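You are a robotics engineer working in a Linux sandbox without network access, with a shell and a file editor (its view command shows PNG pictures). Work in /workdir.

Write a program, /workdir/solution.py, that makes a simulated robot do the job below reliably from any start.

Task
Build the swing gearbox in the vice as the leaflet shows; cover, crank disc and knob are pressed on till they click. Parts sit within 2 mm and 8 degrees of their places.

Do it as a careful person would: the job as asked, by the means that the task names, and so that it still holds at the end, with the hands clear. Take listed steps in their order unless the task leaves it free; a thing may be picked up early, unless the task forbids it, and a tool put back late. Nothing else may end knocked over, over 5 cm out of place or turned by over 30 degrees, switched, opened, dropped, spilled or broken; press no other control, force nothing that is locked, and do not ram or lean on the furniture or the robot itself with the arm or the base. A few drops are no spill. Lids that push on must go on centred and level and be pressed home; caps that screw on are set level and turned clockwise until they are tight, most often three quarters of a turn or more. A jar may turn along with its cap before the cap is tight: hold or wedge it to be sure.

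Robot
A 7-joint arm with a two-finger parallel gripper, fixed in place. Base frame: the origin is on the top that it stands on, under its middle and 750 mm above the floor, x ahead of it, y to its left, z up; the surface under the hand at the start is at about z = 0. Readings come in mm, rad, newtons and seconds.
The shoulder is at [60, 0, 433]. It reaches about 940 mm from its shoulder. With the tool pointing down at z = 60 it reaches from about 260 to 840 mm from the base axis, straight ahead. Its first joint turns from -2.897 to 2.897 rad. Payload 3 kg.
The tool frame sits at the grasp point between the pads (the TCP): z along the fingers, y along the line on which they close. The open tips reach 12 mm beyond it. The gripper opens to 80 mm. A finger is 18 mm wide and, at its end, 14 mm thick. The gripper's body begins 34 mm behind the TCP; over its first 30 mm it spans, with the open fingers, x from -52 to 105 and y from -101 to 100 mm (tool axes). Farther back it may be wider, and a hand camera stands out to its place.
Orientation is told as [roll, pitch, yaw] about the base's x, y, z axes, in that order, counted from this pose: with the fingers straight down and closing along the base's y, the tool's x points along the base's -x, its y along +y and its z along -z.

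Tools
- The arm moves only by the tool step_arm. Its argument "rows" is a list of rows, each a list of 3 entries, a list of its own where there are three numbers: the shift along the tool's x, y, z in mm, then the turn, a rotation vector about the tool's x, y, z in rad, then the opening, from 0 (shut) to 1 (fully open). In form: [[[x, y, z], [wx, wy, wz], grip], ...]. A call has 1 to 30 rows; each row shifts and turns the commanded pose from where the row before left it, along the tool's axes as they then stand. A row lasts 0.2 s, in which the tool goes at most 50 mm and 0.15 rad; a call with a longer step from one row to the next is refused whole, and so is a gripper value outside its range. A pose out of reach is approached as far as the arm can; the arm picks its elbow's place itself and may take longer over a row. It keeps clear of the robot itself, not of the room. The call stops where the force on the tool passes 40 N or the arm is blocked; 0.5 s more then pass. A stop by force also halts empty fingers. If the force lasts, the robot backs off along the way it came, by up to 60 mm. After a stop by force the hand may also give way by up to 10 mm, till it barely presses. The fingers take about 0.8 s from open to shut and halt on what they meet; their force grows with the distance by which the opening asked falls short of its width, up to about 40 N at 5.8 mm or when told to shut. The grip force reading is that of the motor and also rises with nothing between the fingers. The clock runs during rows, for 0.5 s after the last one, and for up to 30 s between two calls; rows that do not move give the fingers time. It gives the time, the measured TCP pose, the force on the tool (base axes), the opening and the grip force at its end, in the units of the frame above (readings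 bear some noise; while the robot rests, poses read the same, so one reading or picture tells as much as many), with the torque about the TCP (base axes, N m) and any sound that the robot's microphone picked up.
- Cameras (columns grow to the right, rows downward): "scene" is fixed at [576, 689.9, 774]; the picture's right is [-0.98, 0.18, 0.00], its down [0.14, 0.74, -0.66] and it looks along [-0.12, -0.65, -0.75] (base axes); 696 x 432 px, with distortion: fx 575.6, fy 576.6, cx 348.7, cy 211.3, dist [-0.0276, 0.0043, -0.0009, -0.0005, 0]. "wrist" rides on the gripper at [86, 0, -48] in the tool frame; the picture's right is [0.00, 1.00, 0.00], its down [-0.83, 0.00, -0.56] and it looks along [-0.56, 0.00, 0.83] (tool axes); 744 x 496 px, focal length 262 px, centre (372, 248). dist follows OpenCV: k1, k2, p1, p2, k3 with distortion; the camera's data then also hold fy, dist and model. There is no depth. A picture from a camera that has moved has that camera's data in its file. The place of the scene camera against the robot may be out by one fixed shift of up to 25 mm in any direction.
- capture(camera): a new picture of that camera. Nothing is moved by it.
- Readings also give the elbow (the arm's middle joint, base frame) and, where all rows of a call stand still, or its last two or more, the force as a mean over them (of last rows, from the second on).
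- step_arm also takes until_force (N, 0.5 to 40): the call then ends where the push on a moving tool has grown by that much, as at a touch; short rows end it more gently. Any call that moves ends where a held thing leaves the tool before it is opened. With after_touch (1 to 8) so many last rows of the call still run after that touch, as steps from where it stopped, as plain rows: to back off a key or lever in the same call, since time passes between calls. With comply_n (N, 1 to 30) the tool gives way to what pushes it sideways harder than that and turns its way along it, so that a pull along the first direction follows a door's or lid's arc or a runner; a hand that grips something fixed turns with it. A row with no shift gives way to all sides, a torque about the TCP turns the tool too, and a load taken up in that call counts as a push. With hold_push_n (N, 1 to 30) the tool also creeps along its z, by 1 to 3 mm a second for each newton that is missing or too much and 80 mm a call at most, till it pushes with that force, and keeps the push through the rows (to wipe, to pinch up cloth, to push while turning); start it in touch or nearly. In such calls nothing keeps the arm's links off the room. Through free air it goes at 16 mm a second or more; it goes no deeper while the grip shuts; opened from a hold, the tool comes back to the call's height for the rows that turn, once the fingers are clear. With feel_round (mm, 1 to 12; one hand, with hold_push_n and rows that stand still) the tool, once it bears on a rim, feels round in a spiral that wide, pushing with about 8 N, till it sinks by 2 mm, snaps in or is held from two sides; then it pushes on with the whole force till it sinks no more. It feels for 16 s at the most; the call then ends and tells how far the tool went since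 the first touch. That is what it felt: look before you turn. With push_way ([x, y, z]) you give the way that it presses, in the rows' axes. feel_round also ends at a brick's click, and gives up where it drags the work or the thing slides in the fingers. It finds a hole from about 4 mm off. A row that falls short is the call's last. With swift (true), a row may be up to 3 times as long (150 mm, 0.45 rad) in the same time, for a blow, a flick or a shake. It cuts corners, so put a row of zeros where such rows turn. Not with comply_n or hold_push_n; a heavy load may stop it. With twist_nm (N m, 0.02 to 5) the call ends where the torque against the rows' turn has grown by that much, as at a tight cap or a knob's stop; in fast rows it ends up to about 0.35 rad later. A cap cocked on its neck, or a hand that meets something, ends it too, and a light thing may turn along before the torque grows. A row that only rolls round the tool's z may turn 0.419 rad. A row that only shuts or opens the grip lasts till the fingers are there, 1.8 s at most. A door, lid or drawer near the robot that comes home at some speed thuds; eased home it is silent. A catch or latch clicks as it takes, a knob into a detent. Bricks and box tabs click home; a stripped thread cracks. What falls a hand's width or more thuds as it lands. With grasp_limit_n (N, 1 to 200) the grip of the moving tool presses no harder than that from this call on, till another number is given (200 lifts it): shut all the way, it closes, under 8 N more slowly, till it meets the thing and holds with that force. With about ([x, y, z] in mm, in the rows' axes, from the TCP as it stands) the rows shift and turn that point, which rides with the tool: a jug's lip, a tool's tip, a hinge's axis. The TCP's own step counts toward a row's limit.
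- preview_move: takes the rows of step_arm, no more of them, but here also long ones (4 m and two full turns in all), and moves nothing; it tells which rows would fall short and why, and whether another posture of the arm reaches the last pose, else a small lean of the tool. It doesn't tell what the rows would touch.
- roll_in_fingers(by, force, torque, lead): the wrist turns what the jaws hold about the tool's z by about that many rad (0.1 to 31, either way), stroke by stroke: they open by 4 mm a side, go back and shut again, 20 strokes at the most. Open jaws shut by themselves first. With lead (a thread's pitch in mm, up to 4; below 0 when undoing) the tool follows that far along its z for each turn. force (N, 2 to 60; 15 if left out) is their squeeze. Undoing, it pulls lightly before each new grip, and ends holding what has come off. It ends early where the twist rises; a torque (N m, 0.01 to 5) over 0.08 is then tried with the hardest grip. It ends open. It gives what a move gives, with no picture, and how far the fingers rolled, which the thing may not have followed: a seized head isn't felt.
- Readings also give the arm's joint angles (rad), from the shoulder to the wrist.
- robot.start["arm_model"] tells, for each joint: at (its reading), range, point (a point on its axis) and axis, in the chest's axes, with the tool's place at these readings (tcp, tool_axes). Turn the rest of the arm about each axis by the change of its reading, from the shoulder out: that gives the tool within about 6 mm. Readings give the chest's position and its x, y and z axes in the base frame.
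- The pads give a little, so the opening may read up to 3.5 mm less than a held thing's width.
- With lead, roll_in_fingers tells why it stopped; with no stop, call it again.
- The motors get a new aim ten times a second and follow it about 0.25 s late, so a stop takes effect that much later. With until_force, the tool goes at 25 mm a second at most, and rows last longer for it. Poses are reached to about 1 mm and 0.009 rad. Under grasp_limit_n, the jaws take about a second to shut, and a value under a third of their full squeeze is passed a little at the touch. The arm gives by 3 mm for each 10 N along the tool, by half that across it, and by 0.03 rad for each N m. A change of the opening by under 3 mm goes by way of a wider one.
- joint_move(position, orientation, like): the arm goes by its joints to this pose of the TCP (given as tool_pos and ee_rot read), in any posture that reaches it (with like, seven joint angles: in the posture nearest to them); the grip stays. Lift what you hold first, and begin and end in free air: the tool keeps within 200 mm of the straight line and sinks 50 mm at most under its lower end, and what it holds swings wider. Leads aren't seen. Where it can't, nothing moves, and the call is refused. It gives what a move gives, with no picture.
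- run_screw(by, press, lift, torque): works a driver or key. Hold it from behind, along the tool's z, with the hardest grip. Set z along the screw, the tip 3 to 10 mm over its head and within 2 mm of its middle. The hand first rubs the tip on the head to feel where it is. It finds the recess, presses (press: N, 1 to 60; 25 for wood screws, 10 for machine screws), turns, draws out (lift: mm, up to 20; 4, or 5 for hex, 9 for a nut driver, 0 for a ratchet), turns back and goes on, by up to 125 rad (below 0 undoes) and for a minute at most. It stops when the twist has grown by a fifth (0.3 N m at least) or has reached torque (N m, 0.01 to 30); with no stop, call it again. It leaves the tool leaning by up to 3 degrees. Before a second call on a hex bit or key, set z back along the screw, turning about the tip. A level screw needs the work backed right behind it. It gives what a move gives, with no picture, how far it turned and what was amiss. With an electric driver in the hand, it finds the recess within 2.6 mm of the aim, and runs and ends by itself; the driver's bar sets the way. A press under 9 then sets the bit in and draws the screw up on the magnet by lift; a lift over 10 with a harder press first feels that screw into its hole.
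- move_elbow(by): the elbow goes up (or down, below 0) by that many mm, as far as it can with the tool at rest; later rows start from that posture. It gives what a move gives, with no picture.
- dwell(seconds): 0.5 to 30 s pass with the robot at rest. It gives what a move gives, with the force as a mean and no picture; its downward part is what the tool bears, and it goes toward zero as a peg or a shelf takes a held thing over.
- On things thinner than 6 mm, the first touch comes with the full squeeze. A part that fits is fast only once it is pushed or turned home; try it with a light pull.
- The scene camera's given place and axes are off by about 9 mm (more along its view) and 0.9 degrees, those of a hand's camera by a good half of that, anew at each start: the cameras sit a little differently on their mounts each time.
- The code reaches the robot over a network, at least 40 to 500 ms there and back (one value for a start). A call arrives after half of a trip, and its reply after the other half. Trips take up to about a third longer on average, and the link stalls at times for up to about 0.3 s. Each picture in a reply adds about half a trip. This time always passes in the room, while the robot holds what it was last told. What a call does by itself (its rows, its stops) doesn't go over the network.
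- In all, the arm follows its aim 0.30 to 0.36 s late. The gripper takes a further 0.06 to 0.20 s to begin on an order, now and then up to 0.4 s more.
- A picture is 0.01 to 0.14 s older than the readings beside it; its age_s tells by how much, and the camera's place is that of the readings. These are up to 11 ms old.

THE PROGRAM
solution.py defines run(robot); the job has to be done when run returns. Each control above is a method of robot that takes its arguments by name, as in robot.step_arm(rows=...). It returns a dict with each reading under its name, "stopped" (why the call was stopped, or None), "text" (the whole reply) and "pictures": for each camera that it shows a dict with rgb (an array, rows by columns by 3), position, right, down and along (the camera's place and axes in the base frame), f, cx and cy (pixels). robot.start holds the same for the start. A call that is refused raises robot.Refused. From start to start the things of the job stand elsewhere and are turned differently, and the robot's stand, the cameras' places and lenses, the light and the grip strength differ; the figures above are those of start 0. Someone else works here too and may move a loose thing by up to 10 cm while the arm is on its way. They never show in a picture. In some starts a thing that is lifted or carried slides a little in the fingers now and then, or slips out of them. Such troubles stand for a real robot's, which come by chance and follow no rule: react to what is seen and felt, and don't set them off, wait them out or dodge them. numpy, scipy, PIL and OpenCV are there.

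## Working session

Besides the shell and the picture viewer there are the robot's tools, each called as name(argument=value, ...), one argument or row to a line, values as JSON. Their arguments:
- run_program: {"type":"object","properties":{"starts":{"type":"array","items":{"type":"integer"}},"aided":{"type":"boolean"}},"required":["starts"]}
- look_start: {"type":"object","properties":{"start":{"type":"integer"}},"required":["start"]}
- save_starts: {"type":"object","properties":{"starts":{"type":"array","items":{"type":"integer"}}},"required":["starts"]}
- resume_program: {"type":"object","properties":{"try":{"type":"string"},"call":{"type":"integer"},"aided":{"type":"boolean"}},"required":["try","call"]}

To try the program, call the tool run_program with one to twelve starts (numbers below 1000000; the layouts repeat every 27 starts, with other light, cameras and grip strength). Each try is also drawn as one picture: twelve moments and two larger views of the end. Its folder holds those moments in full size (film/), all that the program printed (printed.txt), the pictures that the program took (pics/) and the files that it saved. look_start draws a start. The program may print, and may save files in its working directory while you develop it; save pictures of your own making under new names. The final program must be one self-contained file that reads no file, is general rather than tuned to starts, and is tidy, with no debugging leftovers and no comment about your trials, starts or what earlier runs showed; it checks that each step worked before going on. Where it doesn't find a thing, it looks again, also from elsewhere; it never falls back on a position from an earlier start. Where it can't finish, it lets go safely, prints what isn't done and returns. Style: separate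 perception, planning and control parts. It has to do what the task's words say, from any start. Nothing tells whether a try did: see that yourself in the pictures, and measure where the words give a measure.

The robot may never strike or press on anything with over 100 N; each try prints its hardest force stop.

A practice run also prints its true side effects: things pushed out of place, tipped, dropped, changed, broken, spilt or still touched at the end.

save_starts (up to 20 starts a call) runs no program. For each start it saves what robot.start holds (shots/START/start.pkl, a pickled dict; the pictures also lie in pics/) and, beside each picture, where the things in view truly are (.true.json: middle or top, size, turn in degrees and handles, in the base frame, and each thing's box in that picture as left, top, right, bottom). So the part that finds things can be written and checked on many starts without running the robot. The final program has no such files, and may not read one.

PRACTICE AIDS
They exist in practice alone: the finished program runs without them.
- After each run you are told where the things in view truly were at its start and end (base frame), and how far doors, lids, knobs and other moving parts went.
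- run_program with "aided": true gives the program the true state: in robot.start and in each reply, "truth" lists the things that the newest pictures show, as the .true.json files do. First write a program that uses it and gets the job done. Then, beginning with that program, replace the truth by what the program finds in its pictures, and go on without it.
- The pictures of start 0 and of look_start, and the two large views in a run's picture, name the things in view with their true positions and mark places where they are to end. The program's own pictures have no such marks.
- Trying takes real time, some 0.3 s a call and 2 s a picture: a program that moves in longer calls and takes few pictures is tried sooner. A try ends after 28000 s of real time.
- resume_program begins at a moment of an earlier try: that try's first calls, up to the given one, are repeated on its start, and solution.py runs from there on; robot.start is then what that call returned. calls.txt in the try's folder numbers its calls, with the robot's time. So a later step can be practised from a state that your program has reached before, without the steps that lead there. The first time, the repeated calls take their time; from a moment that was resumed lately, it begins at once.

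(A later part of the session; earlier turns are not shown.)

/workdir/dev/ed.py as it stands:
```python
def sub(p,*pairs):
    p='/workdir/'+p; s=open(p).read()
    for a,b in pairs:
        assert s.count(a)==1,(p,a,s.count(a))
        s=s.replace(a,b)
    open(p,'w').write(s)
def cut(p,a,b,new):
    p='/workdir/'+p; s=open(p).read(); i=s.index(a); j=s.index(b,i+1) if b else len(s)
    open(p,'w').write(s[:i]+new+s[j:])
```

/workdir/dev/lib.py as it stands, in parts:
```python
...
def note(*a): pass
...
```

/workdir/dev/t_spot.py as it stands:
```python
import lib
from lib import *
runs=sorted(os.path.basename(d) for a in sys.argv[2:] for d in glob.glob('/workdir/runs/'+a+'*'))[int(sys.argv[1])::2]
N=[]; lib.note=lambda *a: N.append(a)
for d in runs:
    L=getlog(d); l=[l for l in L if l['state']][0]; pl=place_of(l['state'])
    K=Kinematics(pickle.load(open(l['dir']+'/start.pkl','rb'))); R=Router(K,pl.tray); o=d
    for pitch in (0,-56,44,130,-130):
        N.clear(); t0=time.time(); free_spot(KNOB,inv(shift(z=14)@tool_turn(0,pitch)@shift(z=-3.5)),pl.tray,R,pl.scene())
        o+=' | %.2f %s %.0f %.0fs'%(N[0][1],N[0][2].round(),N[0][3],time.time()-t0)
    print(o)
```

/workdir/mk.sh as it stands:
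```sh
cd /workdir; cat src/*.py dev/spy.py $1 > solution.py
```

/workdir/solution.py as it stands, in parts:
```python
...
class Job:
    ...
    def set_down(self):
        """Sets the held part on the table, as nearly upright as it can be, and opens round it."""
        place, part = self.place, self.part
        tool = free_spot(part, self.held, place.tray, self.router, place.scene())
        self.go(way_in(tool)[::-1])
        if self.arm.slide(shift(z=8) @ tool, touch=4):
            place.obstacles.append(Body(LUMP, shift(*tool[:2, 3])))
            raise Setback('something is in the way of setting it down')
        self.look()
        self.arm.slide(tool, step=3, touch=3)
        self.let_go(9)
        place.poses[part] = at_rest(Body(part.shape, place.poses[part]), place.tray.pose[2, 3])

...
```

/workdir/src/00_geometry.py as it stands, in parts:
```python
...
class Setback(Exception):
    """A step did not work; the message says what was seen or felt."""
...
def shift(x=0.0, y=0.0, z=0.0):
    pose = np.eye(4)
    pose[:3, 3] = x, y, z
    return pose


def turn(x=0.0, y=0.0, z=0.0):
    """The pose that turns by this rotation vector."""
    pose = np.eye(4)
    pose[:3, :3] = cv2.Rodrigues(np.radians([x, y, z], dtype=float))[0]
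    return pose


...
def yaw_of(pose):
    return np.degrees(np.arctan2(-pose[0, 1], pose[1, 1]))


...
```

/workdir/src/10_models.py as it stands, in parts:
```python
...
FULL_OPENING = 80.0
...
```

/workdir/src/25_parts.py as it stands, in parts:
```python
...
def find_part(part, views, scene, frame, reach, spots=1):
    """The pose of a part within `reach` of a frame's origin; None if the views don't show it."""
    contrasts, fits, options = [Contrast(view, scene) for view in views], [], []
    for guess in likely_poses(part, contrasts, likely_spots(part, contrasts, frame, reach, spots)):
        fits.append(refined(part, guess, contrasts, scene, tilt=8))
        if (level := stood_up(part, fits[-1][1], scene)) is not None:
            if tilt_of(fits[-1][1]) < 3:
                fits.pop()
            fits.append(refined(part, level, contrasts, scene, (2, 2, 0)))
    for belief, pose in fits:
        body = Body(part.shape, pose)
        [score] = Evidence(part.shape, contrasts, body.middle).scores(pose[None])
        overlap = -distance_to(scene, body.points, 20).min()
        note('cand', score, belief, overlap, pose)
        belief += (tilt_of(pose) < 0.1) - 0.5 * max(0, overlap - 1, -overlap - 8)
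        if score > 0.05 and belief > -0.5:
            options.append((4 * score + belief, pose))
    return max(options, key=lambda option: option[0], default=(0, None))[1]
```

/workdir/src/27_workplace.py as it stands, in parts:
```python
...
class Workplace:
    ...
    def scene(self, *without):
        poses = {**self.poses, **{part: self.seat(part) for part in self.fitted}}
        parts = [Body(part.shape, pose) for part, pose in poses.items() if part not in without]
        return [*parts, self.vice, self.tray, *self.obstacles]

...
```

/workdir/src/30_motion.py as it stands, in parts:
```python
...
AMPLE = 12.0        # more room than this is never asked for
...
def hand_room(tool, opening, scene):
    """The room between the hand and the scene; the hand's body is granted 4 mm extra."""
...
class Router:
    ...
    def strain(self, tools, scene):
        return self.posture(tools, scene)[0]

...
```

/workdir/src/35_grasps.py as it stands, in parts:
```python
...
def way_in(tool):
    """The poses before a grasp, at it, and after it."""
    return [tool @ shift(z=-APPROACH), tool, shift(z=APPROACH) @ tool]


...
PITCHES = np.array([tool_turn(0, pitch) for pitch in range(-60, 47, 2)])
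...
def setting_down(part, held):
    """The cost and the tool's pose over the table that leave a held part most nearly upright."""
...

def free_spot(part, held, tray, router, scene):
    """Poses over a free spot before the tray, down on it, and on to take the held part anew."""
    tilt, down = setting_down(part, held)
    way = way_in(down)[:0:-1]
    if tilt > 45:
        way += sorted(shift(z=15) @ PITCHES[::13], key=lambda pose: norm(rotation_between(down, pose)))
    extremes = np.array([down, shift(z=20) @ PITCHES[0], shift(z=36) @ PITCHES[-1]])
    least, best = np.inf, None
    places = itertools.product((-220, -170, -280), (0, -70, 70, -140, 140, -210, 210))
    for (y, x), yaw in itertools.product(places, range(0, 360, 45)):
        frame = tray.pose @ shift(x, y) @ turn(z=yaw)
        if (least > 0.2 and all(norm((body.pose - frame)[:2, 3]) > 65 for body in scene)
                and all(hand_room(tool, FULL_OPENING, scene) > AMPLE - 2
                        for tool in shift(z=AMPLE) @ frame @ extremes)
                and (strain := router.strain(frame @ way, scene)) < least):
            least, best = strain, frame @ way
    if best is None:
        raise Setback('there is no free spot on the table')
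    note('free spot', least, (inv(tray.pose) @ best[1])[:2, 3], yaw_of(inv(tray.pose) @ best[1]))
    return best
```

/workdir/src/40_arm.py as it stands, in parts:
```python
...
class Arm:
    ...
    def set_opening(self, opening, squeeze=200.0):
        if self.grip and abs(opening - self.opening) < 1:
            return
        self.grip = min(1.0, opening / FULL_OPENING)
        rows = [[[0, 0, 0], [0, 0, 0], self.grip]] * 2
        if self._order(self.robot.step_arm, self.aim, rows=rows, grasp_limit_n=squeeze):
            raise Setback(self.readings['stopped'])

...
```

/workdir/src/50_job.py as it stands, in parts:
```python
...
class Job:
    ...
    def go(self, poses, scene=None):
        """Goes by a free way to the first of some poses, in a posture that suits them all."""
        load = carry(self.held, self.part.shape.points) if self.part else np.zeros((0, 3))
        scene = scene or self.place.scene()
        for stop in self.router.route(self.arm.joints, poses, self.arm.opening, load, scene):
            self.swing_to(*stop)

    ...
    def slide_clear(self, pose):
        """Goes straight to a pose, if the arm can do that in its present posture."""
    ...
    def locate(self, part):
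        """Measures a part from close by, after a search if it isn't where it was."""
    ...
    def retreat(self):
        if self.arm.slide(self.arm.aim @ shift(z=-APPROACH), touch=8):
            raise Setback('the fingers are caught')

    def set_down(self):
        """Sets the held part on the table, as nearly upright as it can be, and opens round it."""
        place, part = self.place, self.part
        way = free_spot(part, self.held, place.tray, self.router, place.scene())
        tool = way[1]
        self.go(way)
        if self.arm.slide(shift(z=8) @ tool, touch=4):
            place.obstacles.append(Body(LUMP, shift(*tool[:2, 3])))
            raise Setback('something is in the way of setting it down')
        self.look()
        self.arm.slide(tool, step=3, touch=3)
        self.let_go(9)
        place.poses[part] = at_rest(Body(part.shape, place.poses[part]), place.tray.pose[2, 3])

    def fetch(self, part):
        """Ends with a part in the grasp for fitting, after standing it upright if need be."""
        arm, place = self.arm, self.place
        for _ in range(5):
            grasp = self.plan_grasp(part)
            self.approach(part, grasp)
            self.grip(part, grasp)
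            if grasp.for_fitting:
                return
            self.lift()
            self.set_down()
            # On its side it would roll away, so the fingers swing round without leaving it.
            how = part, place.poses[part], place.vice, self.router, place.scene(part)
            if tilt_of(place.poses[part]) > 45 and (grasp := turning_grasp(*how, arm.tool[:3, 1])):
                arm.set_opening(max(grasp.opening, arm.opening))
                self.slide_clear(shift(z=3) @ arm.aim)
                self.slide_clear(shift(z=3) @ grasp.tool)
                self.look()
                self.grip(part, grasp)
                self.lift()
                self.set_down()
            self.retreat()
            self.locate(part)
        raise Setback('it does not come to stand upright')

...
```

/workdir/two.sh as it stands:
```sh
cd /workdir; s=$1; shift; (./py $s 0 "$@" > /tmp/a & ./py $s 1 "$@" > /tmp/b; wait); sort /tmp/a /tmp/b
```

```bash
cd /workdir && cat > /tmp/e1.py <<'E'
from ed import *
cut('src/35_grasps.py','def free_spot(',None,'''def free_spot(part, held, tray, router, scene):
    """The tool's pose that sets a held part down before the tray, with room to take it anew."""
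    tilt, down = setting_down(part, held)
    holds = [down, shift(z=20) @ PITCHES[0], shift(z=36) @ PITCHES[-1]] if tilt > 45 else [down]
    least, best = np.inf, None
    places = itertools.product((-220, -170, -280), (0, -70, 70, -140, 140, -210, 210))
    for (y, x), yaw in itertools.product(places, range(0, 360, 45)):
        frame = tray.pose @ shift(x, y) @ turn(z=yaw)
        tools = frame @ holds
        if (least > 0.2 and all(norm((body.pose - frame)[:2, 3]) > 65 for body in scene)
                and all(hand_room(shift(z=AMPLE) @ tool, FULL_OPENING, scene) > AMPLE - 2
                        for tool in tools)
                and (strain := max(router.strain(way_in(tool)[::-1], scene) for tool in tools)) < least):
            least, best = strain, tools[0]
    if best is None:
        raise Setback('there is no free spot on the table')
    note('free spot', least, (inv(tray.pose) @ best)[:2, 3], yaw_of(inv(tray.pose) @ best))
    return best


''')
sub('src/50_job.py',('''        way = free_spot(part, self.held, place.tray, self.router, place.scene())
        tool = way[1]
        self.go(way)
''','''        tool = free_spot(part, self.held, place.tray, self.router, place.scene())
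        self.go(way_in(tool)[::-1])
'''),
('''        """Sets the held part on the table, as nearly upright as it can be, and opens round it."""''','''        """Leaves the held part on the table, as nearly upright as it can be."""'''),
('''place.tray.pose[2, 3])

    def fetch''','''place.tray.pose[2, 3])
        self.retreat()

    def fetch'''),
('''            # On its side it would roll away, so the fingers swing round without leaving it.
''','''            # On its side it rolls, so it is caught again at once with the fingers wide open.
'''),
('''                arm.set_opening(max(grasp.opening, arm.opening))
                self.slide_clear(shift(z=3) @ arm.aim)
                self.slide_clear(shift(z=3) @ grasp.tool)
''','''                arm.set_opening(grasp.width + 40)
                self.go(way_in(grasp.tool))
'''),
('''            self.retreat()
            self.locate(part)''','''            self.locate(part)'''),
('''            self.set_down()
            self.retreat()

    def build''','''            self.set_down()

    def build'''))
E
./py /tmp/e1.py && sh two.sh t_spot.py 030 031
```

```text
030_start10 | 0.00 [  -0. -220.] -0 0s | 0.00 [  -0. -220.] -0 0s | 0.00 [  -0. -220.] 45 0s | 0.00 [  -0. -280.] 45 2s | 0.00 [  -0. -280.] 45 2s
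030_start11 | 0.00 [  -0. -220.] -0 0s | 0.00 [  -0. -220.] 135 0s | 0.00 [  -0. -220.] -0 0s | 0.00 [-140. -220.] -45 1s | 0.00 [-140. -220.] -45 1s
030_start12 | 0.00 [  -0. -220.] 45 0s | 0.00 [  -0. -220.] -135 0s | 0.00 [  -0. -220.] 45 0s | 0.00 [   0. -280.] -135 1s | 0.00 [   0. -280.] -135 1s
030_start13 | 0.00 [   0. -220.] -0 0s | 0.00 [   0. -220.] -0 0s | 0.00 [   0. -220.] 45 0s | 0.00 [   0. -280.] 45 2s | 0.00 [   0. -280.] 45 2s
030_start15 | 0.00 [ -70. -220.] -0 0s | 0.00 [   0. -220.] 45 0s | 0.00 [   0. -220.] -0 0s | 0.00 [-210. -220.] -45 1s | 0.00 [-210. -220.] -45 1s
030_start16 | 0.00 [   0. -220.] -0 0s | 0.00 [   0. -220.] -0 0s | 0.00 [   0. -220.] 45 0s | 0.00 [   0. -280.] 45 2s | 0.00 [   0. -280.] 45 2s
030_start17 | 0.00 [   0. -220.] 0 0s | 0.00 [   0. -220.] 0 0s | 0.00 [   0. -220.] 45 0s | 0.00 [   0. -280.] 45 2s | 0.00 [   0. -280.] 45 2s
030_start18 | 0.00 [   0. -220.] 0 0s | 0.00 [   0. -220.] -0 0s | 0.00 [   0. -220.] 45 0s | 0.00 [   0. -280.] 45 2s | 0.00 [   0. -280.] 45 3s
030_start7 | 0.00 [   0. -220.] 0 0s | 0.00 [   0. -220.] 0 0s | 0.00 [   0. -220.] 45 0s | 0.00 [   0. -280.] 45 3s | 0.00 [   0. -280.] 45 3s
030_start8 | 0.00 [   0. -220.] 0 0s | 0.00 [   0. -220.] 45 0s | 0.00 [   0. -220.] 0 0s | 0.00 [-140. -220.] -45 1s | 0.00 [-140. -220.] -45 1s
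031_start12 | 0.00 [   0. -220.] 45 0s | 0.00 [   0. -220.] -135 0s | 0.00 [   0. -220.] 45 0s | 0.00 [  -0. -280.] -135 1s | 0.00 [  -0. -280.] -135 1s
031_start17 | 0.00 [   0. -220.] 0 0s | 0.00 [   0. -220.] 0 0s | 0.00 [   0. -220.] 45 0s | 0.00 [   0. -280.] 45 2s | 0.00 [   0. -280.] 45 2s
031_start19 | 0.00 [   0. -220.] 45 0s | 0.00 [   0. -220.] -135 0s | 0.00 [   0. -220.] 45 0s | 0.00 [   0. -280.] -135 2s | 0.00 [   0. -280.] -135 2s
031_start20 | 0.00 [-140. -220.] -0 0s | 0.00 [   0. -220.] 135 0s | 0.00 [   0. -220.] -0 0s | 0.00 [-210. -220.] -45 1s | 0.00 [-210. -220.] -45 1s
031_start21 | 0.00 [   0. -220.] 0 0s | 0.00 [   0. -220.] 45 0s | 0.00 [   0. -220.] 0 0s | 0.00 [-140. -220.] -45 1s | 0.00 [-140. -220.] -45 1s
031_start22 | 0.00 [   0. -220.] 0 0s | 0.00 [   0. -220.] -0 0s | 0.00 [   0. -220.] 45 0s | 0.00 [   0. -280.] 45 2s | 0.00 [   0. -280.] 45 2s
031_start23 | 0.00 [  -0. -220.] 0 0s | 0.00 [  -0. -220.] 0 0s | 0.00 [  -0. -220.] 45 0s | 0.00 [   0. -280.] 45 2s | 0.00 [   0. -280.] 45 3s
031_start24 | 0.00 [   0. -220.] -0 0s | 0.00 [   0. -220.] -0 0s | 0.00 [   0. -220.] 45 0s | 0.00 [   0. -280.] 45 1s | 0.00 [   0. -280.] 45 1s
031_start25 | 0.00 [   0. -220.] -0 0s | 0.00 [   0. -220.] 45 0s | 0.00 [   0. -220.] -0 0s | 0.01 [   0. -280.] 45 2s | 0.00 [   0. -280.] 45 2s
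031_start26 | 0.00 [   0. -220.] 0 0s | 0.00 [   0. -220.] 0 0s | 0.00 [   0. -220.] 45 0s | 0.00 [   0. -280.] 45 2s | 0.00 [   0. -280.] 45 2s
```

```bash
cd /workdir && sh mk.sh
```

```text
(no output)
```

run_program(
  starts=[12,15,18,2,5,8],
  aided=true,
)

```text
start 12: the program ran to its end; ended at 357 s after 260 calls; force stops 0; side effects: none; picture: runs/033_start12/film.png
truly, at the start (base frame, mm): thrust washer middle [335.0, 210.0, 20.0], turned 0.0 degrees; crank gear middle [468.0, 112.0, 21.0], turned 116.0 degrees; clutch shaft middle [335.0, 270.0, 42.0], turned 0.0 degrees; worm wheel middle [275.0, 285.0, 20.0], turned 0.0 degrees; clutch spring middle [335.0, 325.0, 20.0], turned 0.0 degrees; gearbox cover middle [595.0, 305.0, 21.0], turned 0.0 degrees; crank disc middle [570.0, 114.0, 8.0], turned 82.0 degrees; pull knob middle [485.0, 379.0, 11.0], turned 142.0 degrees; gearbox housing middle [458.0, 265.0, 35.0], turned 0.0 degrees; gearbox leaflet middle [508.0, 537.0, 133.0], turned 2.0 degrees; gearbox tray middle [450.0, 265.0, 11.0], turned 0.0 degrees
truly, at the end (base frame, mm): clutch shaft middle [439.0, 264.0, 60.0], turned -10.0 degrees; gearbox cover middle [452.0, 265.0, 67.0], turned 0.0 degrees; crank disc middle [463.0, 265.0, 76.0], turned 2.0 degrees; pull knob middle [439.0, 264.0, 90.0], turned 117.0 degrees; gearbox housing middle [460.0, 265.0, 35.0], turned 1.0 degrees; gearbox tray middle [450.0, 265.0, 11.0], turned 0.0 degrees
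The gearbox is built.

start 15: the program ran to its end; ended at 401 s after 280 calls; force stops 0; side effects: none; picture: runs/033_start15/film.png
truly, at the start (base frame, mm): thrust washer middle [513.0, 216.0, 20.0], turned -135.0 degrees; crank gear middle [556.0, 66.0, 31.0], turned -103.0 degrees; clutch shaft middle [555.0, 173.0, 42.0], turned -135.0 degrees; worm wheel middle [608.0, 205.0, 20.0], turned -135.0 degrees; clutch spring middle [594.0, 134.0, 20.0], turned -135.0 degrees; gearbox cover middle [396.0, -35.0, 21.0], turned -135.0 degrees; crank disc middle [652.0, 174.0, 16.0], turned -112.0 degrees; pull knob middle [349.0, 31.0, 19.0], turned 136.0 degrees; gearbox housing middle [465.0, 90.0, 35.0], turned -135.0 degrees; gearbox tray middle [470.0, 95.0, 11.0], turned -135.0 degrees
truly, at the end (base frame, mm): clutch shaft middle [479.0, 105.0, 60.0], turned -146.0 degrees; gearbox cover middle [470.0, 95.0, 67.0], turned -135.0 degrees; crank disc middle [462.0, 87.0, 76.0], turned -133.0 degrees; pull knob middle [479.0, 105.0, 90.0], turned -152.0 degrees; gearbox housing middle [465.0, 90.0, 35.0], turned -135.0 degrees; gearbox tray middle [470.0, 95.0, 11.0], turned -135.0 degrees
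The gearbox is built.

start 18: the program ran to its end; ended at 362 s after 260 calls; force stops 0; side effects: none; picture: runs/033_start18/film.png
truly, at the start (base frame, mm): thrust washer middle [335.0, 210.0, 20.0], turned 0.0 degrees; crank gear middle [430.0, 386.0, 26.0], turned -172.0 degrees; clutch shaft middle [335.0, 270.0, 42.0], turned 0.0 degrees; worm wheel middle [275.0, 285.0, 20.0], turned 0.0 degrees; clutch spring middle [335.0, 325.0, 20.0], turned 0.0 degrees; gearbox cover middle [595.0, 305.0, 21.0], turned 0.0 degrees; crank disc middle [665.0, 322.0, 21.0], turned -177.0 degrees; pull knob middle [388.0, 203.0, 19.0], turned -116.0 degrees; gearbox housing middle [458.0, 265.0, 35.0], turned 0.0 degrees; gearbox tray middle [450.0, 265.0, 11.0], turned 0.0 degrees; gearbox leaflet middle [508.0, 567.0, 133.0], turned -4.0 degrees
truly, at the end (base frame, mm): clutch shaft middle [437.0, 265.0, 60.0], turned -10.0 degrees; gearbox cover middle [449.0, 265.0, 67.0], turned 0.0 degrees; crank disc middle [460.0, 265.0, 76.0], turned 1.0 degrees; pull knob middle [437.0, 265.0, 90.0], turned -115.0 degrees; gearbox housing middle [457.0, 265.0, 35.0], turned 0.0 degrees; gearbox tray middle [450.0, 265.0, 11.0], turned 0.0 degrees
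The gearbox is built.

start 2: the program ran to its end; ended at 350 s after 184 calls; force stops 0; side effects: none; picture: runs/033_start2/film.png
truly, at the start (base frame, mm): thrust washer middle [583.0, 286.0, 20.0], turned -135.0 degrees; crank gear middle [658.0, 382.0, 27.0], turned 56.0 degrees; clutch shaft middle [626.0, 244.0, 42.0], turned -135.0 degrees; worm wheel middle [679.0, 276.0, 20.0], turned -135.0 degrees; clutch spring middle [665.0, 205.0, 20.0], turned -135.0 degrees; gearbox cover middle [467.0, 35.0, 21.0], turned -135.0 degrees; crank disc middle [332.0, 17.0, 8.0], turned 170.0 degrees; pull knob middle [562.0, 109.0, 19.0], turned -127.0 degrees; gearbox housing middle [535.0, 160.0, 35.0], turned -135.0 degrees; gearbox tray middle [541.0, 166.0, 11.0], turned -135.0 degrees
truly, at the end (base frame, mm): thrust washer middle [522.0, 75.0, 37.0], turned -53.0 degrees; crank gear middle [658.0, 382.0, 27.0], turned 56.0 degrees; clutch shaft middle [626.0, 244.0, 42.0], turned -135.0 degrees; worm wheel middle [679.0, 276.0, 20.0], turned -135.0 degrees; clutch spring middle [665.0, 205.0, 20.0], turned -135.0 degrees; gearbox cover middle [366.0, -313.0, 22.0], turned 93.0 degrees; crank disc middle [332.0, 17.0, 8.0], turned 170.0 degrees; pull knob middle [562.0, 109.0, 19.0], turned -127.0 degrees; gearbox tray middle [541.0, 166.0, 11.0], turned -135.0 degrees; gearbox housing middle [521.0, 77.0, 38.0], turned -59.0 degrees
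thrust washer: the fingers are caught
thrust washer: it is nowhere to be seen
thrust washer: it is nowhere to be seen
thrust washer: it is nowhere to be seen
Giving up: it is nowhere to be seen.
Not fitted: thrust washer, crank gear, clutch shaft, worm wheel, clutch spring, gearbox cover, crank disc, pull knob.

start 5: the program ran to its end; ended at 571 s after 335 calls; force stops 0; side effects: none; picture: runs/033_start5/film.png
truly, at the start (base frame, mm): thrust washer middle [583.0, 286.0, 20.0], turned -135.0 degrees; crank gear middle [445.0, 238.0, 21.0], turned -170.0 degrees; clutch shaft middle [626.0, 244.0, 42.0], turned -135.0 degrees; worm wheel middle [679.0, 276.0, 20.0], turned -135.0 degrees; clutch spring middle [665.0, 205.0, 20.0], turned -135.0 degrees; gearbox cover middle [467.0, 35.0, 21.0], turned -135.0 degrees; crank disc middle [667.0, 100.0, 6.0], turned 50.0 degrees; pull knob middle [533.0, 332.0, 11.0], turned -47.0 degrees; gearbox housing middle [535.0, 160.0, 35.0], turned -135.0 degrees; gearbox leaflet middle [723.0, -85.0, 133.0], turned -134.0 degrees; gearbox tray middle [541.0, 166.0, 11.0], turned -135.0 degrees; blue work shorts middle [272.0, -209.0, 29.0], its own corners (two of the hem, then the upper outer ends) [[216.0, -217.0, 2.0], [291.0, -278.0, 1.0], [291.0, -285.0, 35.0], [211.0, -271.0, 1.0]], the middle of its top edge [343.0, -264.0, 55.0], 24% lying open
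truly, at the end (base frame, mm): clutch shaft middle [550.0, 176.0, 60.0], turned -162.0 degrees; gearbox cover middle [541.0, 166.0, 67.0], turned -135.0 degrees; crank disc middle [533.0, 159.0, 76.0], turned -135.0 degrees; pull knob middle [550.0, 176.0, 90.0], turned -58.0 degrees; gearbox housing middle [536.0, 160.0, 35.0], turned -135.0 degrees; gearbox tray middle [541.0, 166.0, 11.0], turned -135.0 degrees
clutch spring: the held thing left the tool; the commanded pose is now the measured o
The gearbox is built.

start 8: the program ran to its end; ended at 451 s after 327 calls; force stops 0; side effects: none; picture: runs/033_start8/film.png
truly, at the start (base frame, mm): thrust washer middle [565.0, -210.0, 20.0], turned -180.0 degrees; crank gear middle [516.0, -393.0, 21.0], turned 81.0 degrees; clutch shaft middle [565.0, -270.0, 42.0], turned -180.0 degrees; worm wheel middle [625.0, -285.0, 20.0], turned -180.0 degrees; clutch spring middle [565.0, -325.0, 20.0], turned 180.0 degrees; gearbox cover middle [305.0, -305.0, 21.0], turned 180.0 degrees; crank disc middle [387.0, -182.0, 18.0], turned -96.0 degrees; pull knob middle [354.0, -252.0, 19.0], turned 100.0 degrees; gearbox housing middle [442.0, -265.0, 35.0], turned 180.0 degrees; gearbox tray middle [450.0, -265.0, 11.0], turned 180.0 degrees; gearbox leaflet middle [418.0, -549.0, 133.0], turned -174.0 degrees
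truly, at the end (base frame, mm): clutch shaft middle [463.0, -265.0, 60.0], turned 170.0 degrees; gearbox cover middle [450.0, -265.0, 67.0], turned -180.0 degrees; crank disc middle [439.0, -265.0, 76.0], turned 179.0 degrees; pull knob middle [463.0, -265.0, 90.0], turned -169.0 degrees; gearbox housing middle [442.0, -265.0, 35.0], turned 180.0 degrees; gearbox tray middle [450.0, -265.0, 11.0], turned 180.0 degrees
The gearbox is built.
```

```bash
cd /workdir && sed -n 18,75p runs/033_start2/notes.txt | cut -c1-260
```

```text
 [ -0.56   0.15   0.81  11.06]
 [  0.     0.     0.     1.  ]]
# cand 0.69 4.12 -0.39 [[  0.43  -0.8    0.42 649.47]
 [  0.7    0.59   0.4  373.  ]
 [ -0.57   0.12   0.81  10.92]
 [  0.     0.     0.     1.  ]]
# cand 0.37 1.52 3.65 [[  0.29  -0.14  -0.94 662.53]
 [ -0.01  -0.99   0.15 375.89]
 [ -0.96  -0.03  -0.29  16.12]
 [  0.     0.     0.     1.  ]]
# cand 0.33 0.44 3.66 [[ -0.1   -0.85   0.51 648.83]
 [ -0.18   0.52   0.83 369.75]
 [ -0.98  -0.01  -0.21  17.24]
 [  0.     0.     0.     1.  ]]
# cand 0.38 1.56 2.70 [[  1.     0.01   0.09 652.64]
 [ -0.     1.    -0.06 379.99]
 [ -0.09   0.06   0.99   0.04]
 [  0.     0.     0.     1.  ]]
# cand 0.35 1.03 2.00 [[  1.     0.01   0.   652.82]
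 [ -0.01   1.     0.   379.41]
 [  0.     0.     1.    -0.13]
 [  0.     0.     0.     1.  ]]
# cand 0.38 1.45 3.25 [[ -0.22   0.85   0.47 649.25]
 [  0.38   0.52  -0.76 386.17]
 [ -0.9    0.01  -0.44  17.74]
 [  0.     0.     0.     1.  ]]
# cand 1.11 2.82 0.89 [[ -0.69  -0.72  -0.06 332.94]
 [  0.73  -0.68  -0.05  16.68]
 [ -0.01  -0.08   1.    -0.15]
 [  0.     0.     0.     1.  ]]
# cand 1.11 2.72 0.00 [[ -0.77  -0.64   0.   332.71]
 [  0.64  -0.77   0.    16.51]
 [  0.     0.     1.    -0.14]
 [  0.     0.     0.     1.  ]]
# cand 1.09 2.36 0.67 [[  0.5    0.86  -0.05 332.97]
 [ -0.87   0.5   -0.05  16.69]
 [ -0.01   0.07   1.    -0.04]
 [  0.     0.     0.     1.  ]]
# cand 1.07 2.28 -0.00 [[  0.75   0.66   0.   332.72]
 [ -0.66   0.75   0.    16.46]
 [  0.     0.     1.    -0.14]
 [  0.     0.     0.     1.  ]]
# cand 1.17 3.27 0.78 [[ -0.98  -0.22  -0.05 332.95]
 [  0.22  -0.98  -0.04  16.6 ]
 [ -0.04  -0.05   1.    -0.2 ]
 [  0.     0.     0.     1.  ]]
# cand 1.11 2.54 0.00 [[ -0.77  -0.63   0.   332.73]
 [  0.63  -0.77   0.    16.53]
 [  0.     0.     1.    -0.14]
 [  0.     0.     0.     1.  ]]
# cand 1.09 2.46 0.59 [[  0.39   0.92  -0.04 332.91]
 [ -0.92   0.39  -0.05  16.69]
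 [ -0.03   0.05   1.    -0.08]
 [  0.     0.     0.     1.  ]]
# cand 1.07 2.40 -0.00 [[  0.38   0.92   0.   332.7 ]
 [ -0.92   0.38   0.    16.46]
 [  0.     0.     1.    -0.13]
 [  0.     0.     0.     1.  ]]
```

View /workdir/runs/033_start2/film.png

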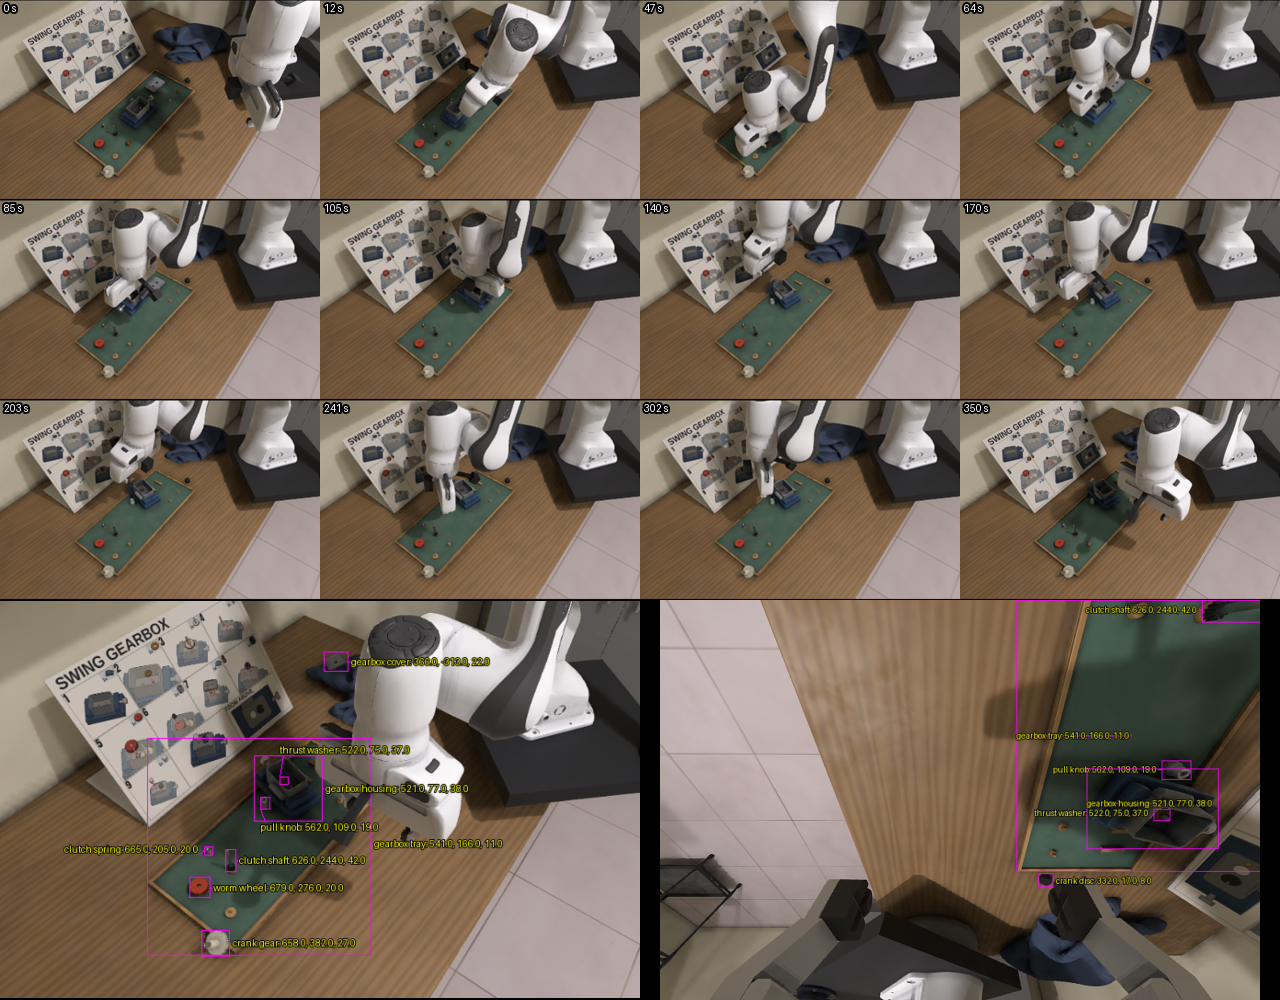

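```bash
cd /workdir && sed -i "s/note('cand', score, belief, overlap, pose)/note('cand', score, belief, overlap, pose[:3, 3], tilt_of(pose))/" src/25_parts.py; grep -n "cand" dev/*.py | head; grep -v -e "^ \[" -e "cand" runs/033_start2/notes.txt | sed -n 16,62p | cut -c1-230; echo; grep -v -e "^ \[" -e "cand" runs/033_start5/notes.txt | sed -n 30,48p | cut -c1-230
```

```text
dev/t_loc.py:20:        C=[(n[1:4],err(n[4]),n[4] is P) for n in N if n[0]=='cand']; OUT.append((d,I[j],p.name,norm(m-t['centre']),tt,C))
# on seat thrust washer [-125.96  -54.92  -14.34] 0.00 0.00
# grasp thrust washer True 0.00 180.00
16 34s fetch/approach/set_opening [-97.7  -3.4 152.2] y14 F [0. 0. 0.] w 28.1 q3 -0.0 
17 37s fetch/approach/go/swing_to/swing_to/jump [-115.8  -32.5  111.3] y138 F [1. 0. 1.] w 28.1 q3 0.0 
18 41s fetch/approach/go/swing_to/swing_to/jump [-114.9  -55.1   64.8] y-100 F [-0. -0.  0.] w 28.1 q3 0.0 
19 fetch/approach/look x008.png
# pregrasp 2.76 0.21
20 43s fetch/grip/slide [-115.5  -54.6   32.1] y-100 F [ 0. -1. -0.] w 28.1 q3 0.0 
21 44s fetch/grip/settle/jump [-115.1  -55.7   30.1] y-100 F [ 0. -0. -1.] w 28.1 q3 0.0 
22 45s fetch/grip/settle/jump [-115.1  -55.5   30.1] y-100 F [ 1. -0.  0.] w 28.1 q3 0.0 
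23 47s fetch/grip/set_opening [-114.2  -55.    30. ] y-100 F [-1. -0.  0.] w 14.6 q3 0.0 
24 fetch/grip/look x009.png
25 48s bring/lift/slide [-115.2  -54.9   64.1] y-100 F [ 1. -1. -1.] w 14.6 q3 0.0 
26 bring/lift/look x010.png
27 50s bring/go/swing_to/jump [-115.8  -55.2   94.9] y-100 F [-0. -0.  0.] w 14.6 q3 0.0 
28 52s bring/go/swing_to/jump [ 4.1 -0.5 95.1] y-90 F [ 0. -0.  0.] w 14.6 q3 0.0 
29 52s bring/go/swing_to/jump [ 4.1 -0.8 86.7] y-90 F [-0. -0.  1.] w 14.6 q3 0.0 
30 bring/look x011.png
# blue 0.90 354
# vice 0.94 [ 0.49 -0.46  0.  ] 0.67
31 55s thread/slide [ 8.3 -1.  62.1] y-90 F [0. 0. 0.] w 14.6 q3 -0.0 
32 thread/look x012.png
33 56s thread/settle/jump [ 9.  -0.4 58.6] y-90 F [ 0.  0. -0.] w 14.6 q3 -0.0 
34 57s thread/jump [ 9.1 -0.5 53.7] y-90 F [-0.  0. -0.] w 14.6 q3 -0.0 
# thread -0.14 [-0.29  0.11] [-0.2  0.3 -0.3]
35 58s lower/settle/jump [ 8.8 -0.3 53.5] y-90 F [-2. -2. -0.] w 14.6 q3 -0.0 
# seat -0.33 [-0.63  0.33]
36 60s let_go/set_opening [ 9.1 -0.3 53.6] y-90 F [-1. -4.  2.] w 16.1 q3 -0.0 
37 61s jump [ 9.  -0.4 53.6] y-90 F [-1. -4. -6.] w 16.1 q3 -0.0 
38 62s retreat/slide [ 7.7 -1.1 53.2] y-90 F [-2.  0. -3.] w 16.0 q3 -0.0 stopped in row 1: the force on the tool changed by as much as was asked; the commanded pose now lies on the ro
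# SETBACK thrust washer the fingers are caught
39 64s clear_hand/slide_clear/slide [ 7.5 -0.3 83.8] y-90 F [  0.   1. -15.] w 16.0 q3 0.0 
40 72s review/resurvey/survey/set_opening [ 7.9 -0.5 79.1] y-90 F [  0.  -0. -15.] w 16.3 q3 0.0 
41 74s review/resurvey/survey/go/swing_to/jump [ 40.2  34.  171.9] y-90 F [  0.  -1. -14.] w 16.3 q3 0.0 
42 review/resurvey/survey x013.png
43 78s review/resurvey/survey/go/swing_to/jump [  -0.1 -123.9  189.9] y-90 F [ -0.   1. -16.] w 16.3 q3 0.0 
44 review/resurvey/survey x014.png
45 81s review/resurvey/survey/go/swing_to/jump [ 91.4 -14.1 147.8] y165 F [  1.   0. -16.] w 16.3 q3 0.0 
46 review/resurvey/survey x015.png
47 85s review/resurvey/survey/go/swing_to/jump [-19.9  -0.9 142.1] y90 F [ -0.   0. -15.] w 16.3 q3 -0.0 
48 review/resurvey/survey x016.png
49 89s review/resurvey/survey/go/swing_to/jump [-91.9 -14.3 148. ] y15 F [ -1.   1. -15.] w 16.3 q3 0.0 
50 review/resurvey/survey x017.png
# rough vice [79.87 59.98] [78.87 58.41]
# vice 0.19 [0.25 0.12 0.  ] 0.30
51 93s locate/look_at/set_opening [-91.6 -14.  148. ] y15 F [  0.  -1. -15.] w 16.3 q3 0.0 
52 95s locate/look_at/go/swing_to/jump [-4.4 -3.6 95.9] y15 F [ -0.  -0. -14.] w 16.5 q3 -0.6 

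27 bring/look x011.png
# blue 0.98 375
# vice 0.97 [0.36 0.17 0.  ] 0.40
28 50s thread/slide [ 9.1  1.2 63.5] y90 F [-0. -1. -1.] w 14.3 q3 -0.0 
29 thread/look x012.png
30 52s thread/settle/jump [ 9.3  0.3 58.3] y90 F [ 0. -0. -1.] w 14.3 q3 -0.0 
31 53s thread/jump [ 9.5  0.6 53.9] y90 F [-0. -1.  0.] w 14.3 q3 -0.0 
# thread 0.46 [-0.07  0.27] [-0.3 -0.8  0.2]
32 54s lower/settle/jump [ 9.5  0.6 53.8] y90 F [-3.  0.  1.] w 14.3 q3 -0.0 
# seat 0.37 [-0.05  0.25]
33 56s let_go/set_opening [ 8.3  1.1 54. ] y90 F [1. 2. 0.] w 18.7 q3 -0.0 
34 57s jump [ 6.6  0.5 56.3] y90 F [-0.  0.  0.] w 19.2 q3 -0.0 
35 60s retreat/slide [ 2.5  1.1 92. ] y90 F [ 0. -0.  0.] w 19.2 q3 -0.0 
36 62s inspect/look_at/set_opening [ 2.3  1.2 92.1] y90 F [-1.  0. -1.] w 79.9 q3 -0.0 
37 63s inspect/look_at/go/swing_to/jump [10.5 44.6 98.5] y90 F [-0. -0. -1.] w 79.9 q3 -0.0 
38 inspect/look_at/look x013.png
39 65s inspect/look_at/go/swing_to/jump [-36.1 107.8  98.2] y60 F [ 1. -0. -0.] w 79.9 q3 -0.3 
40 inspect/look_at/look x014.png
# vice 0.71 [ 0.44 -0.26  0.  ] 0.51
```

```bash
cd /workdir && for d in runs/029_* runs/030_* runs/031_* runs/033_*; do echo -n "$d: "; grep -m1 -B3 -A1 "let_go/set_opening" $d/notes.txt | grep -e seat -e let_go -e " jump" | sed -e 's/^[0-9]* [0-9]*s //' -e 's/q3.*//' -e 's/let_go.set_opening//' | tr -s ' ' | tr '\n' ' '; echo; done | cut -c6-200; grep -n "lean\|tips" runs/031_start12/*.py | head -5; ls runs/031_start12 | grep -v "^x"
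```

```text
029_start1: # seat -0.12 [-0.24 -0.25]  [ 8.8 0. 55.3] y90 F [-2. 2. 1.] w 18.8  jump [ 7.3 -0.5 57.8] y90 F [ 0. -1. -1.] w 19.2  
029_start2: # seat -0.01 [-0.72 0.15]  [ 8.4 -0.7 54.7] y-90 F [0. 3. 0.] w 18.7  jump [ 7.2 -0.2 57.8] y-90 F [ 1. -1. -0.] w 18.7  
029_start3: # seat -0.15 [-0.52 0.79]  [ 8.5 0.6 54.4] y-90 F [ 0. -0. -0.] w 17.9  jump [ 7.8 0.1 57.4] y-90 F [ 0. 1. -0.] w 17.9  
029_start5: # seat -0.14 [0.31 0.02]  [ 8.9 0.5 54.1] y90 F [ 1. 2. -0.] w 18.6  jump [ 8.3 -0.1 57.1] y90 F [-0. 1. -0.] w 19.1  
029_start6: # seat -0.43 [-0.68 -0.43]  [ 8.5 0.1 55.3] y90 F [-4. 0. 3.] w 18.2  jump [ 7.5 0.5 57.7] y90 F [-0. 0. 0.] w 18.9  
029_start9: # seat -0.76 [-0.55 -0.02]  [ 9.2 0. 54.6] y90 F [-1. -0. 0.] w 17.8  jump [ 7. -0.2 58. ] y90 F [-1. 0. 0.] w 17.8  
030_start10: # seat 0.14 [ 0.31 -0.04]  [ 9.2 -0.2 55.4] y90 F [-5. 1. 3.] w 18.3  jump [ 7.7 -0.5 57.4] y90 F [ 1. -0. 0.] w 18.8  
030_start11: # seat -0.14 [-0.1 -0.91]  [ 9.7 -0.8 54.5] y90 F [-0. 0. 0.] w 19.1  jump [ 7.1 -1.1 57.7] y90 F [0. 0. 1.] w 19.1  
030_start12: 
030_start13: # seat 0.01 [-0.14 0.13]  [ 8.7 0. 54.6] y90 F [-0. 0. -1.] w 17.7  jump [ 7.2 -0.1 57.4] y90 F [ 0. -0. -0.] w 17.7  
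030_start15: # seat -0.09 [-0.95 0.04]  [ 9.1 -0.3 54.1] y90 F [0. 0. 1.] w 17.9  jump [ 6.9 -0.3 56.8] y90 F [1. 0. 0.] w 17.9  
030_start16: # seat -0.35 [-0.25 0.06]  [ 9. -0. 54.8] y90 F [-0. 1. -0.] w 17.8  jump [ 7.3 -0.3 58. ] y90 F [-1. 0. -1.] w 18.0  
030_start17: # seat -0.17 [-0.13 -0.29]  [ 8.7 0.5 54.8] y90 F [-2. 0. 0.] w 18.5  jump [ 7.1 -0.2 57.8] y90 F [-1. 0. -0.] w 18.9  
030_start18: # seat 0.39 [ 0.05 -0.6 ]  [ 8.5 0.3 55.9] y90 F [-4. 0. 3.] w 18.2  jump [ 7.8 -0.3 57.7] y90 F [-0. -1. -0.] w 18.7  
030_start7: # seat -0.18 [-0.26 -0.01]  [ 8.7 0.3 54.2] y90 F [ 0. 0. -0.] w 17.8  jump [ 7.5 0.9 57.7] y90 F [0. 1. 0.] w 17.8  
030_start8: # seat -0.08 [-0.89 -0.2 ]  [ 8.3 -0.7 54.3] y90 F [ 1. 0. -1.] w 19.1  jump [ 7.1 -0.3 57. ] y90 F [-0. 0. 1.] w 19.1  
031_start12: 
031_start17: # seat 0.31 [-0.66 -0.2 ]  [ 8.5 0.1 55. ] y90 F [-2. -1. 1.] w 18.5  jump [ 7.3 0.2 58. ] y90 F [ 0. 0. -0.] w 19.3  
031_start19: # seat 0.06 [-0.03 0.04]  [ 9.3 0.3 54.3] y90 F [ 1. -1. 0.] w 17.9  jump [ 7.3 -0.3 57.3] y90 F [-1. 1. 0.] w 17.9  
031_start20: # seat -0.16 [-0.41 -0.04]  [ 9.7 -0.4 54.1] y90 F [ 1. 1. -0.] w 19.6  jump [ 7.3 -0.4 57.2] y90 F [-0. 0. 0.] w 19.7  
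031_start21: # seat 0.39 [-1.08 -0.07]  [ 9.2 0.2 54.8] y90 F [ 1. -1. -1.] w 17.9  jump [ 7.3 -0. 57.3] y90 F [ 1. -0. -0.] w 17.9  
031_start22: # seat -0.14 [0.03 0. ]  [ 9. 0.8 54.9] y90 F [0. 0. 0.] w 17.9  jump [ 7.3 0.4 57.9] y90 F [-0. 0. -1.] w 17.9  
031_start23: # seat 0.18 [-0.77 0.58]  [ 8.3 -0.5 55.2] y90 F [-2. 1. 0.] w 18.7  jump [ 7.6 -0.3 58.3] y90 F [-1. 1. 0.] w 19.0  
031_start24: # seat -0.29 [ 0.19 -0.06]  [ 9.5 -0.4 54.3] y90 F [-1. -1. -1.] w 18.0  jump [ 7.9 -0.1 57.4] y90 F [-0. 0. -0.] w 18.1  
031_start25: # seat -0.30 [0.15 0.19]  [ 9.1 -0.1 54.6] y-90 F [-0. 2. -0.] w 17.7  jump [ 7.7 0. 57.7] y-90 F [-0. -0. -0.] w 18.0  
031_start26: # seat -0.03 [-0.68 0.15]  [ 8.5 0.7 54.9] y90 F [-1. 2. 2.] w 18.5  jump [ 6.9 -0.1 57.8] y90 F [-0. 0. 1.] w 18.9  
033_start12: # seat -0.23 [ 0.04 -0.25]  [ 9.4 -0.4 53.8] y90 F [0. 1. 0.] w 18.5  jump [ 6.7 -0.1 56.9] y90 F [-0. 0. 0.] w 18.5  
033_start15: # seat 0.25 [-0.14 0.43]  [ 8.4 0.4 53.9] y90 F [-0. -0. 0.] w 16.0  jump [ 8.3 0.4 54.2] y90 F [-2. -4. -6.] w 16.6  
033_start18: # seat -0.47 [-0.73 0.59]  [ 8.9 0.6 53.6] y90 F [ 1. -1. -0.] w 15.7  jump [ 5.9 0.5 56.9] y90 F [ 0. -0. -0.] w 18.9  
033_start2: # seat -0.33 [-0.63 0.33]  [ 9.1 -0.3 53.6] y-90 F [-1. -4. 2.] w 16.1  jump [ 9. -0.4 53.6] y-90 F [-1. -4. -6.] w 16.1  
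033_start5: # seat 0.37 [-0.05 0.25]  [ 8.3 1.1 54. ] y90 F [1. 2. 0.] w 18.7  jump [ 6.6 0.5 56.3] y90 F [-0. 0. 0.] w 19.2  
033_start8: # seat 0.22 [0.03 0.38]  [ 9.2 -0.2 53.8] y90 F [ 0. -0. 1.] w 16.4  jump [ 9.1 -0.2 53.9] y90 F [-5. -1. -3.] w 16.4  
301:    tips: float            # height of the fingertips over its foot for fitting it
307:    lean: float = 0.0      # lean of the hand that keeps a finger off the housing's wall
328:    rack=(-115, -55, 18), seat=(11, 0, 32), entries=(44.5,), width=16, tips=0.8,
329:    let_go=41.5, reversible=True, lean=4)
334:    rack=(-175, -48, 14), seat=(11, 0, 35), entries=(44.5,), width=8, tips=28.5)
calls.txt
film
film.png
log.pkl
notes.txt
pics
printed.txt
solution.py
start.pkl
```

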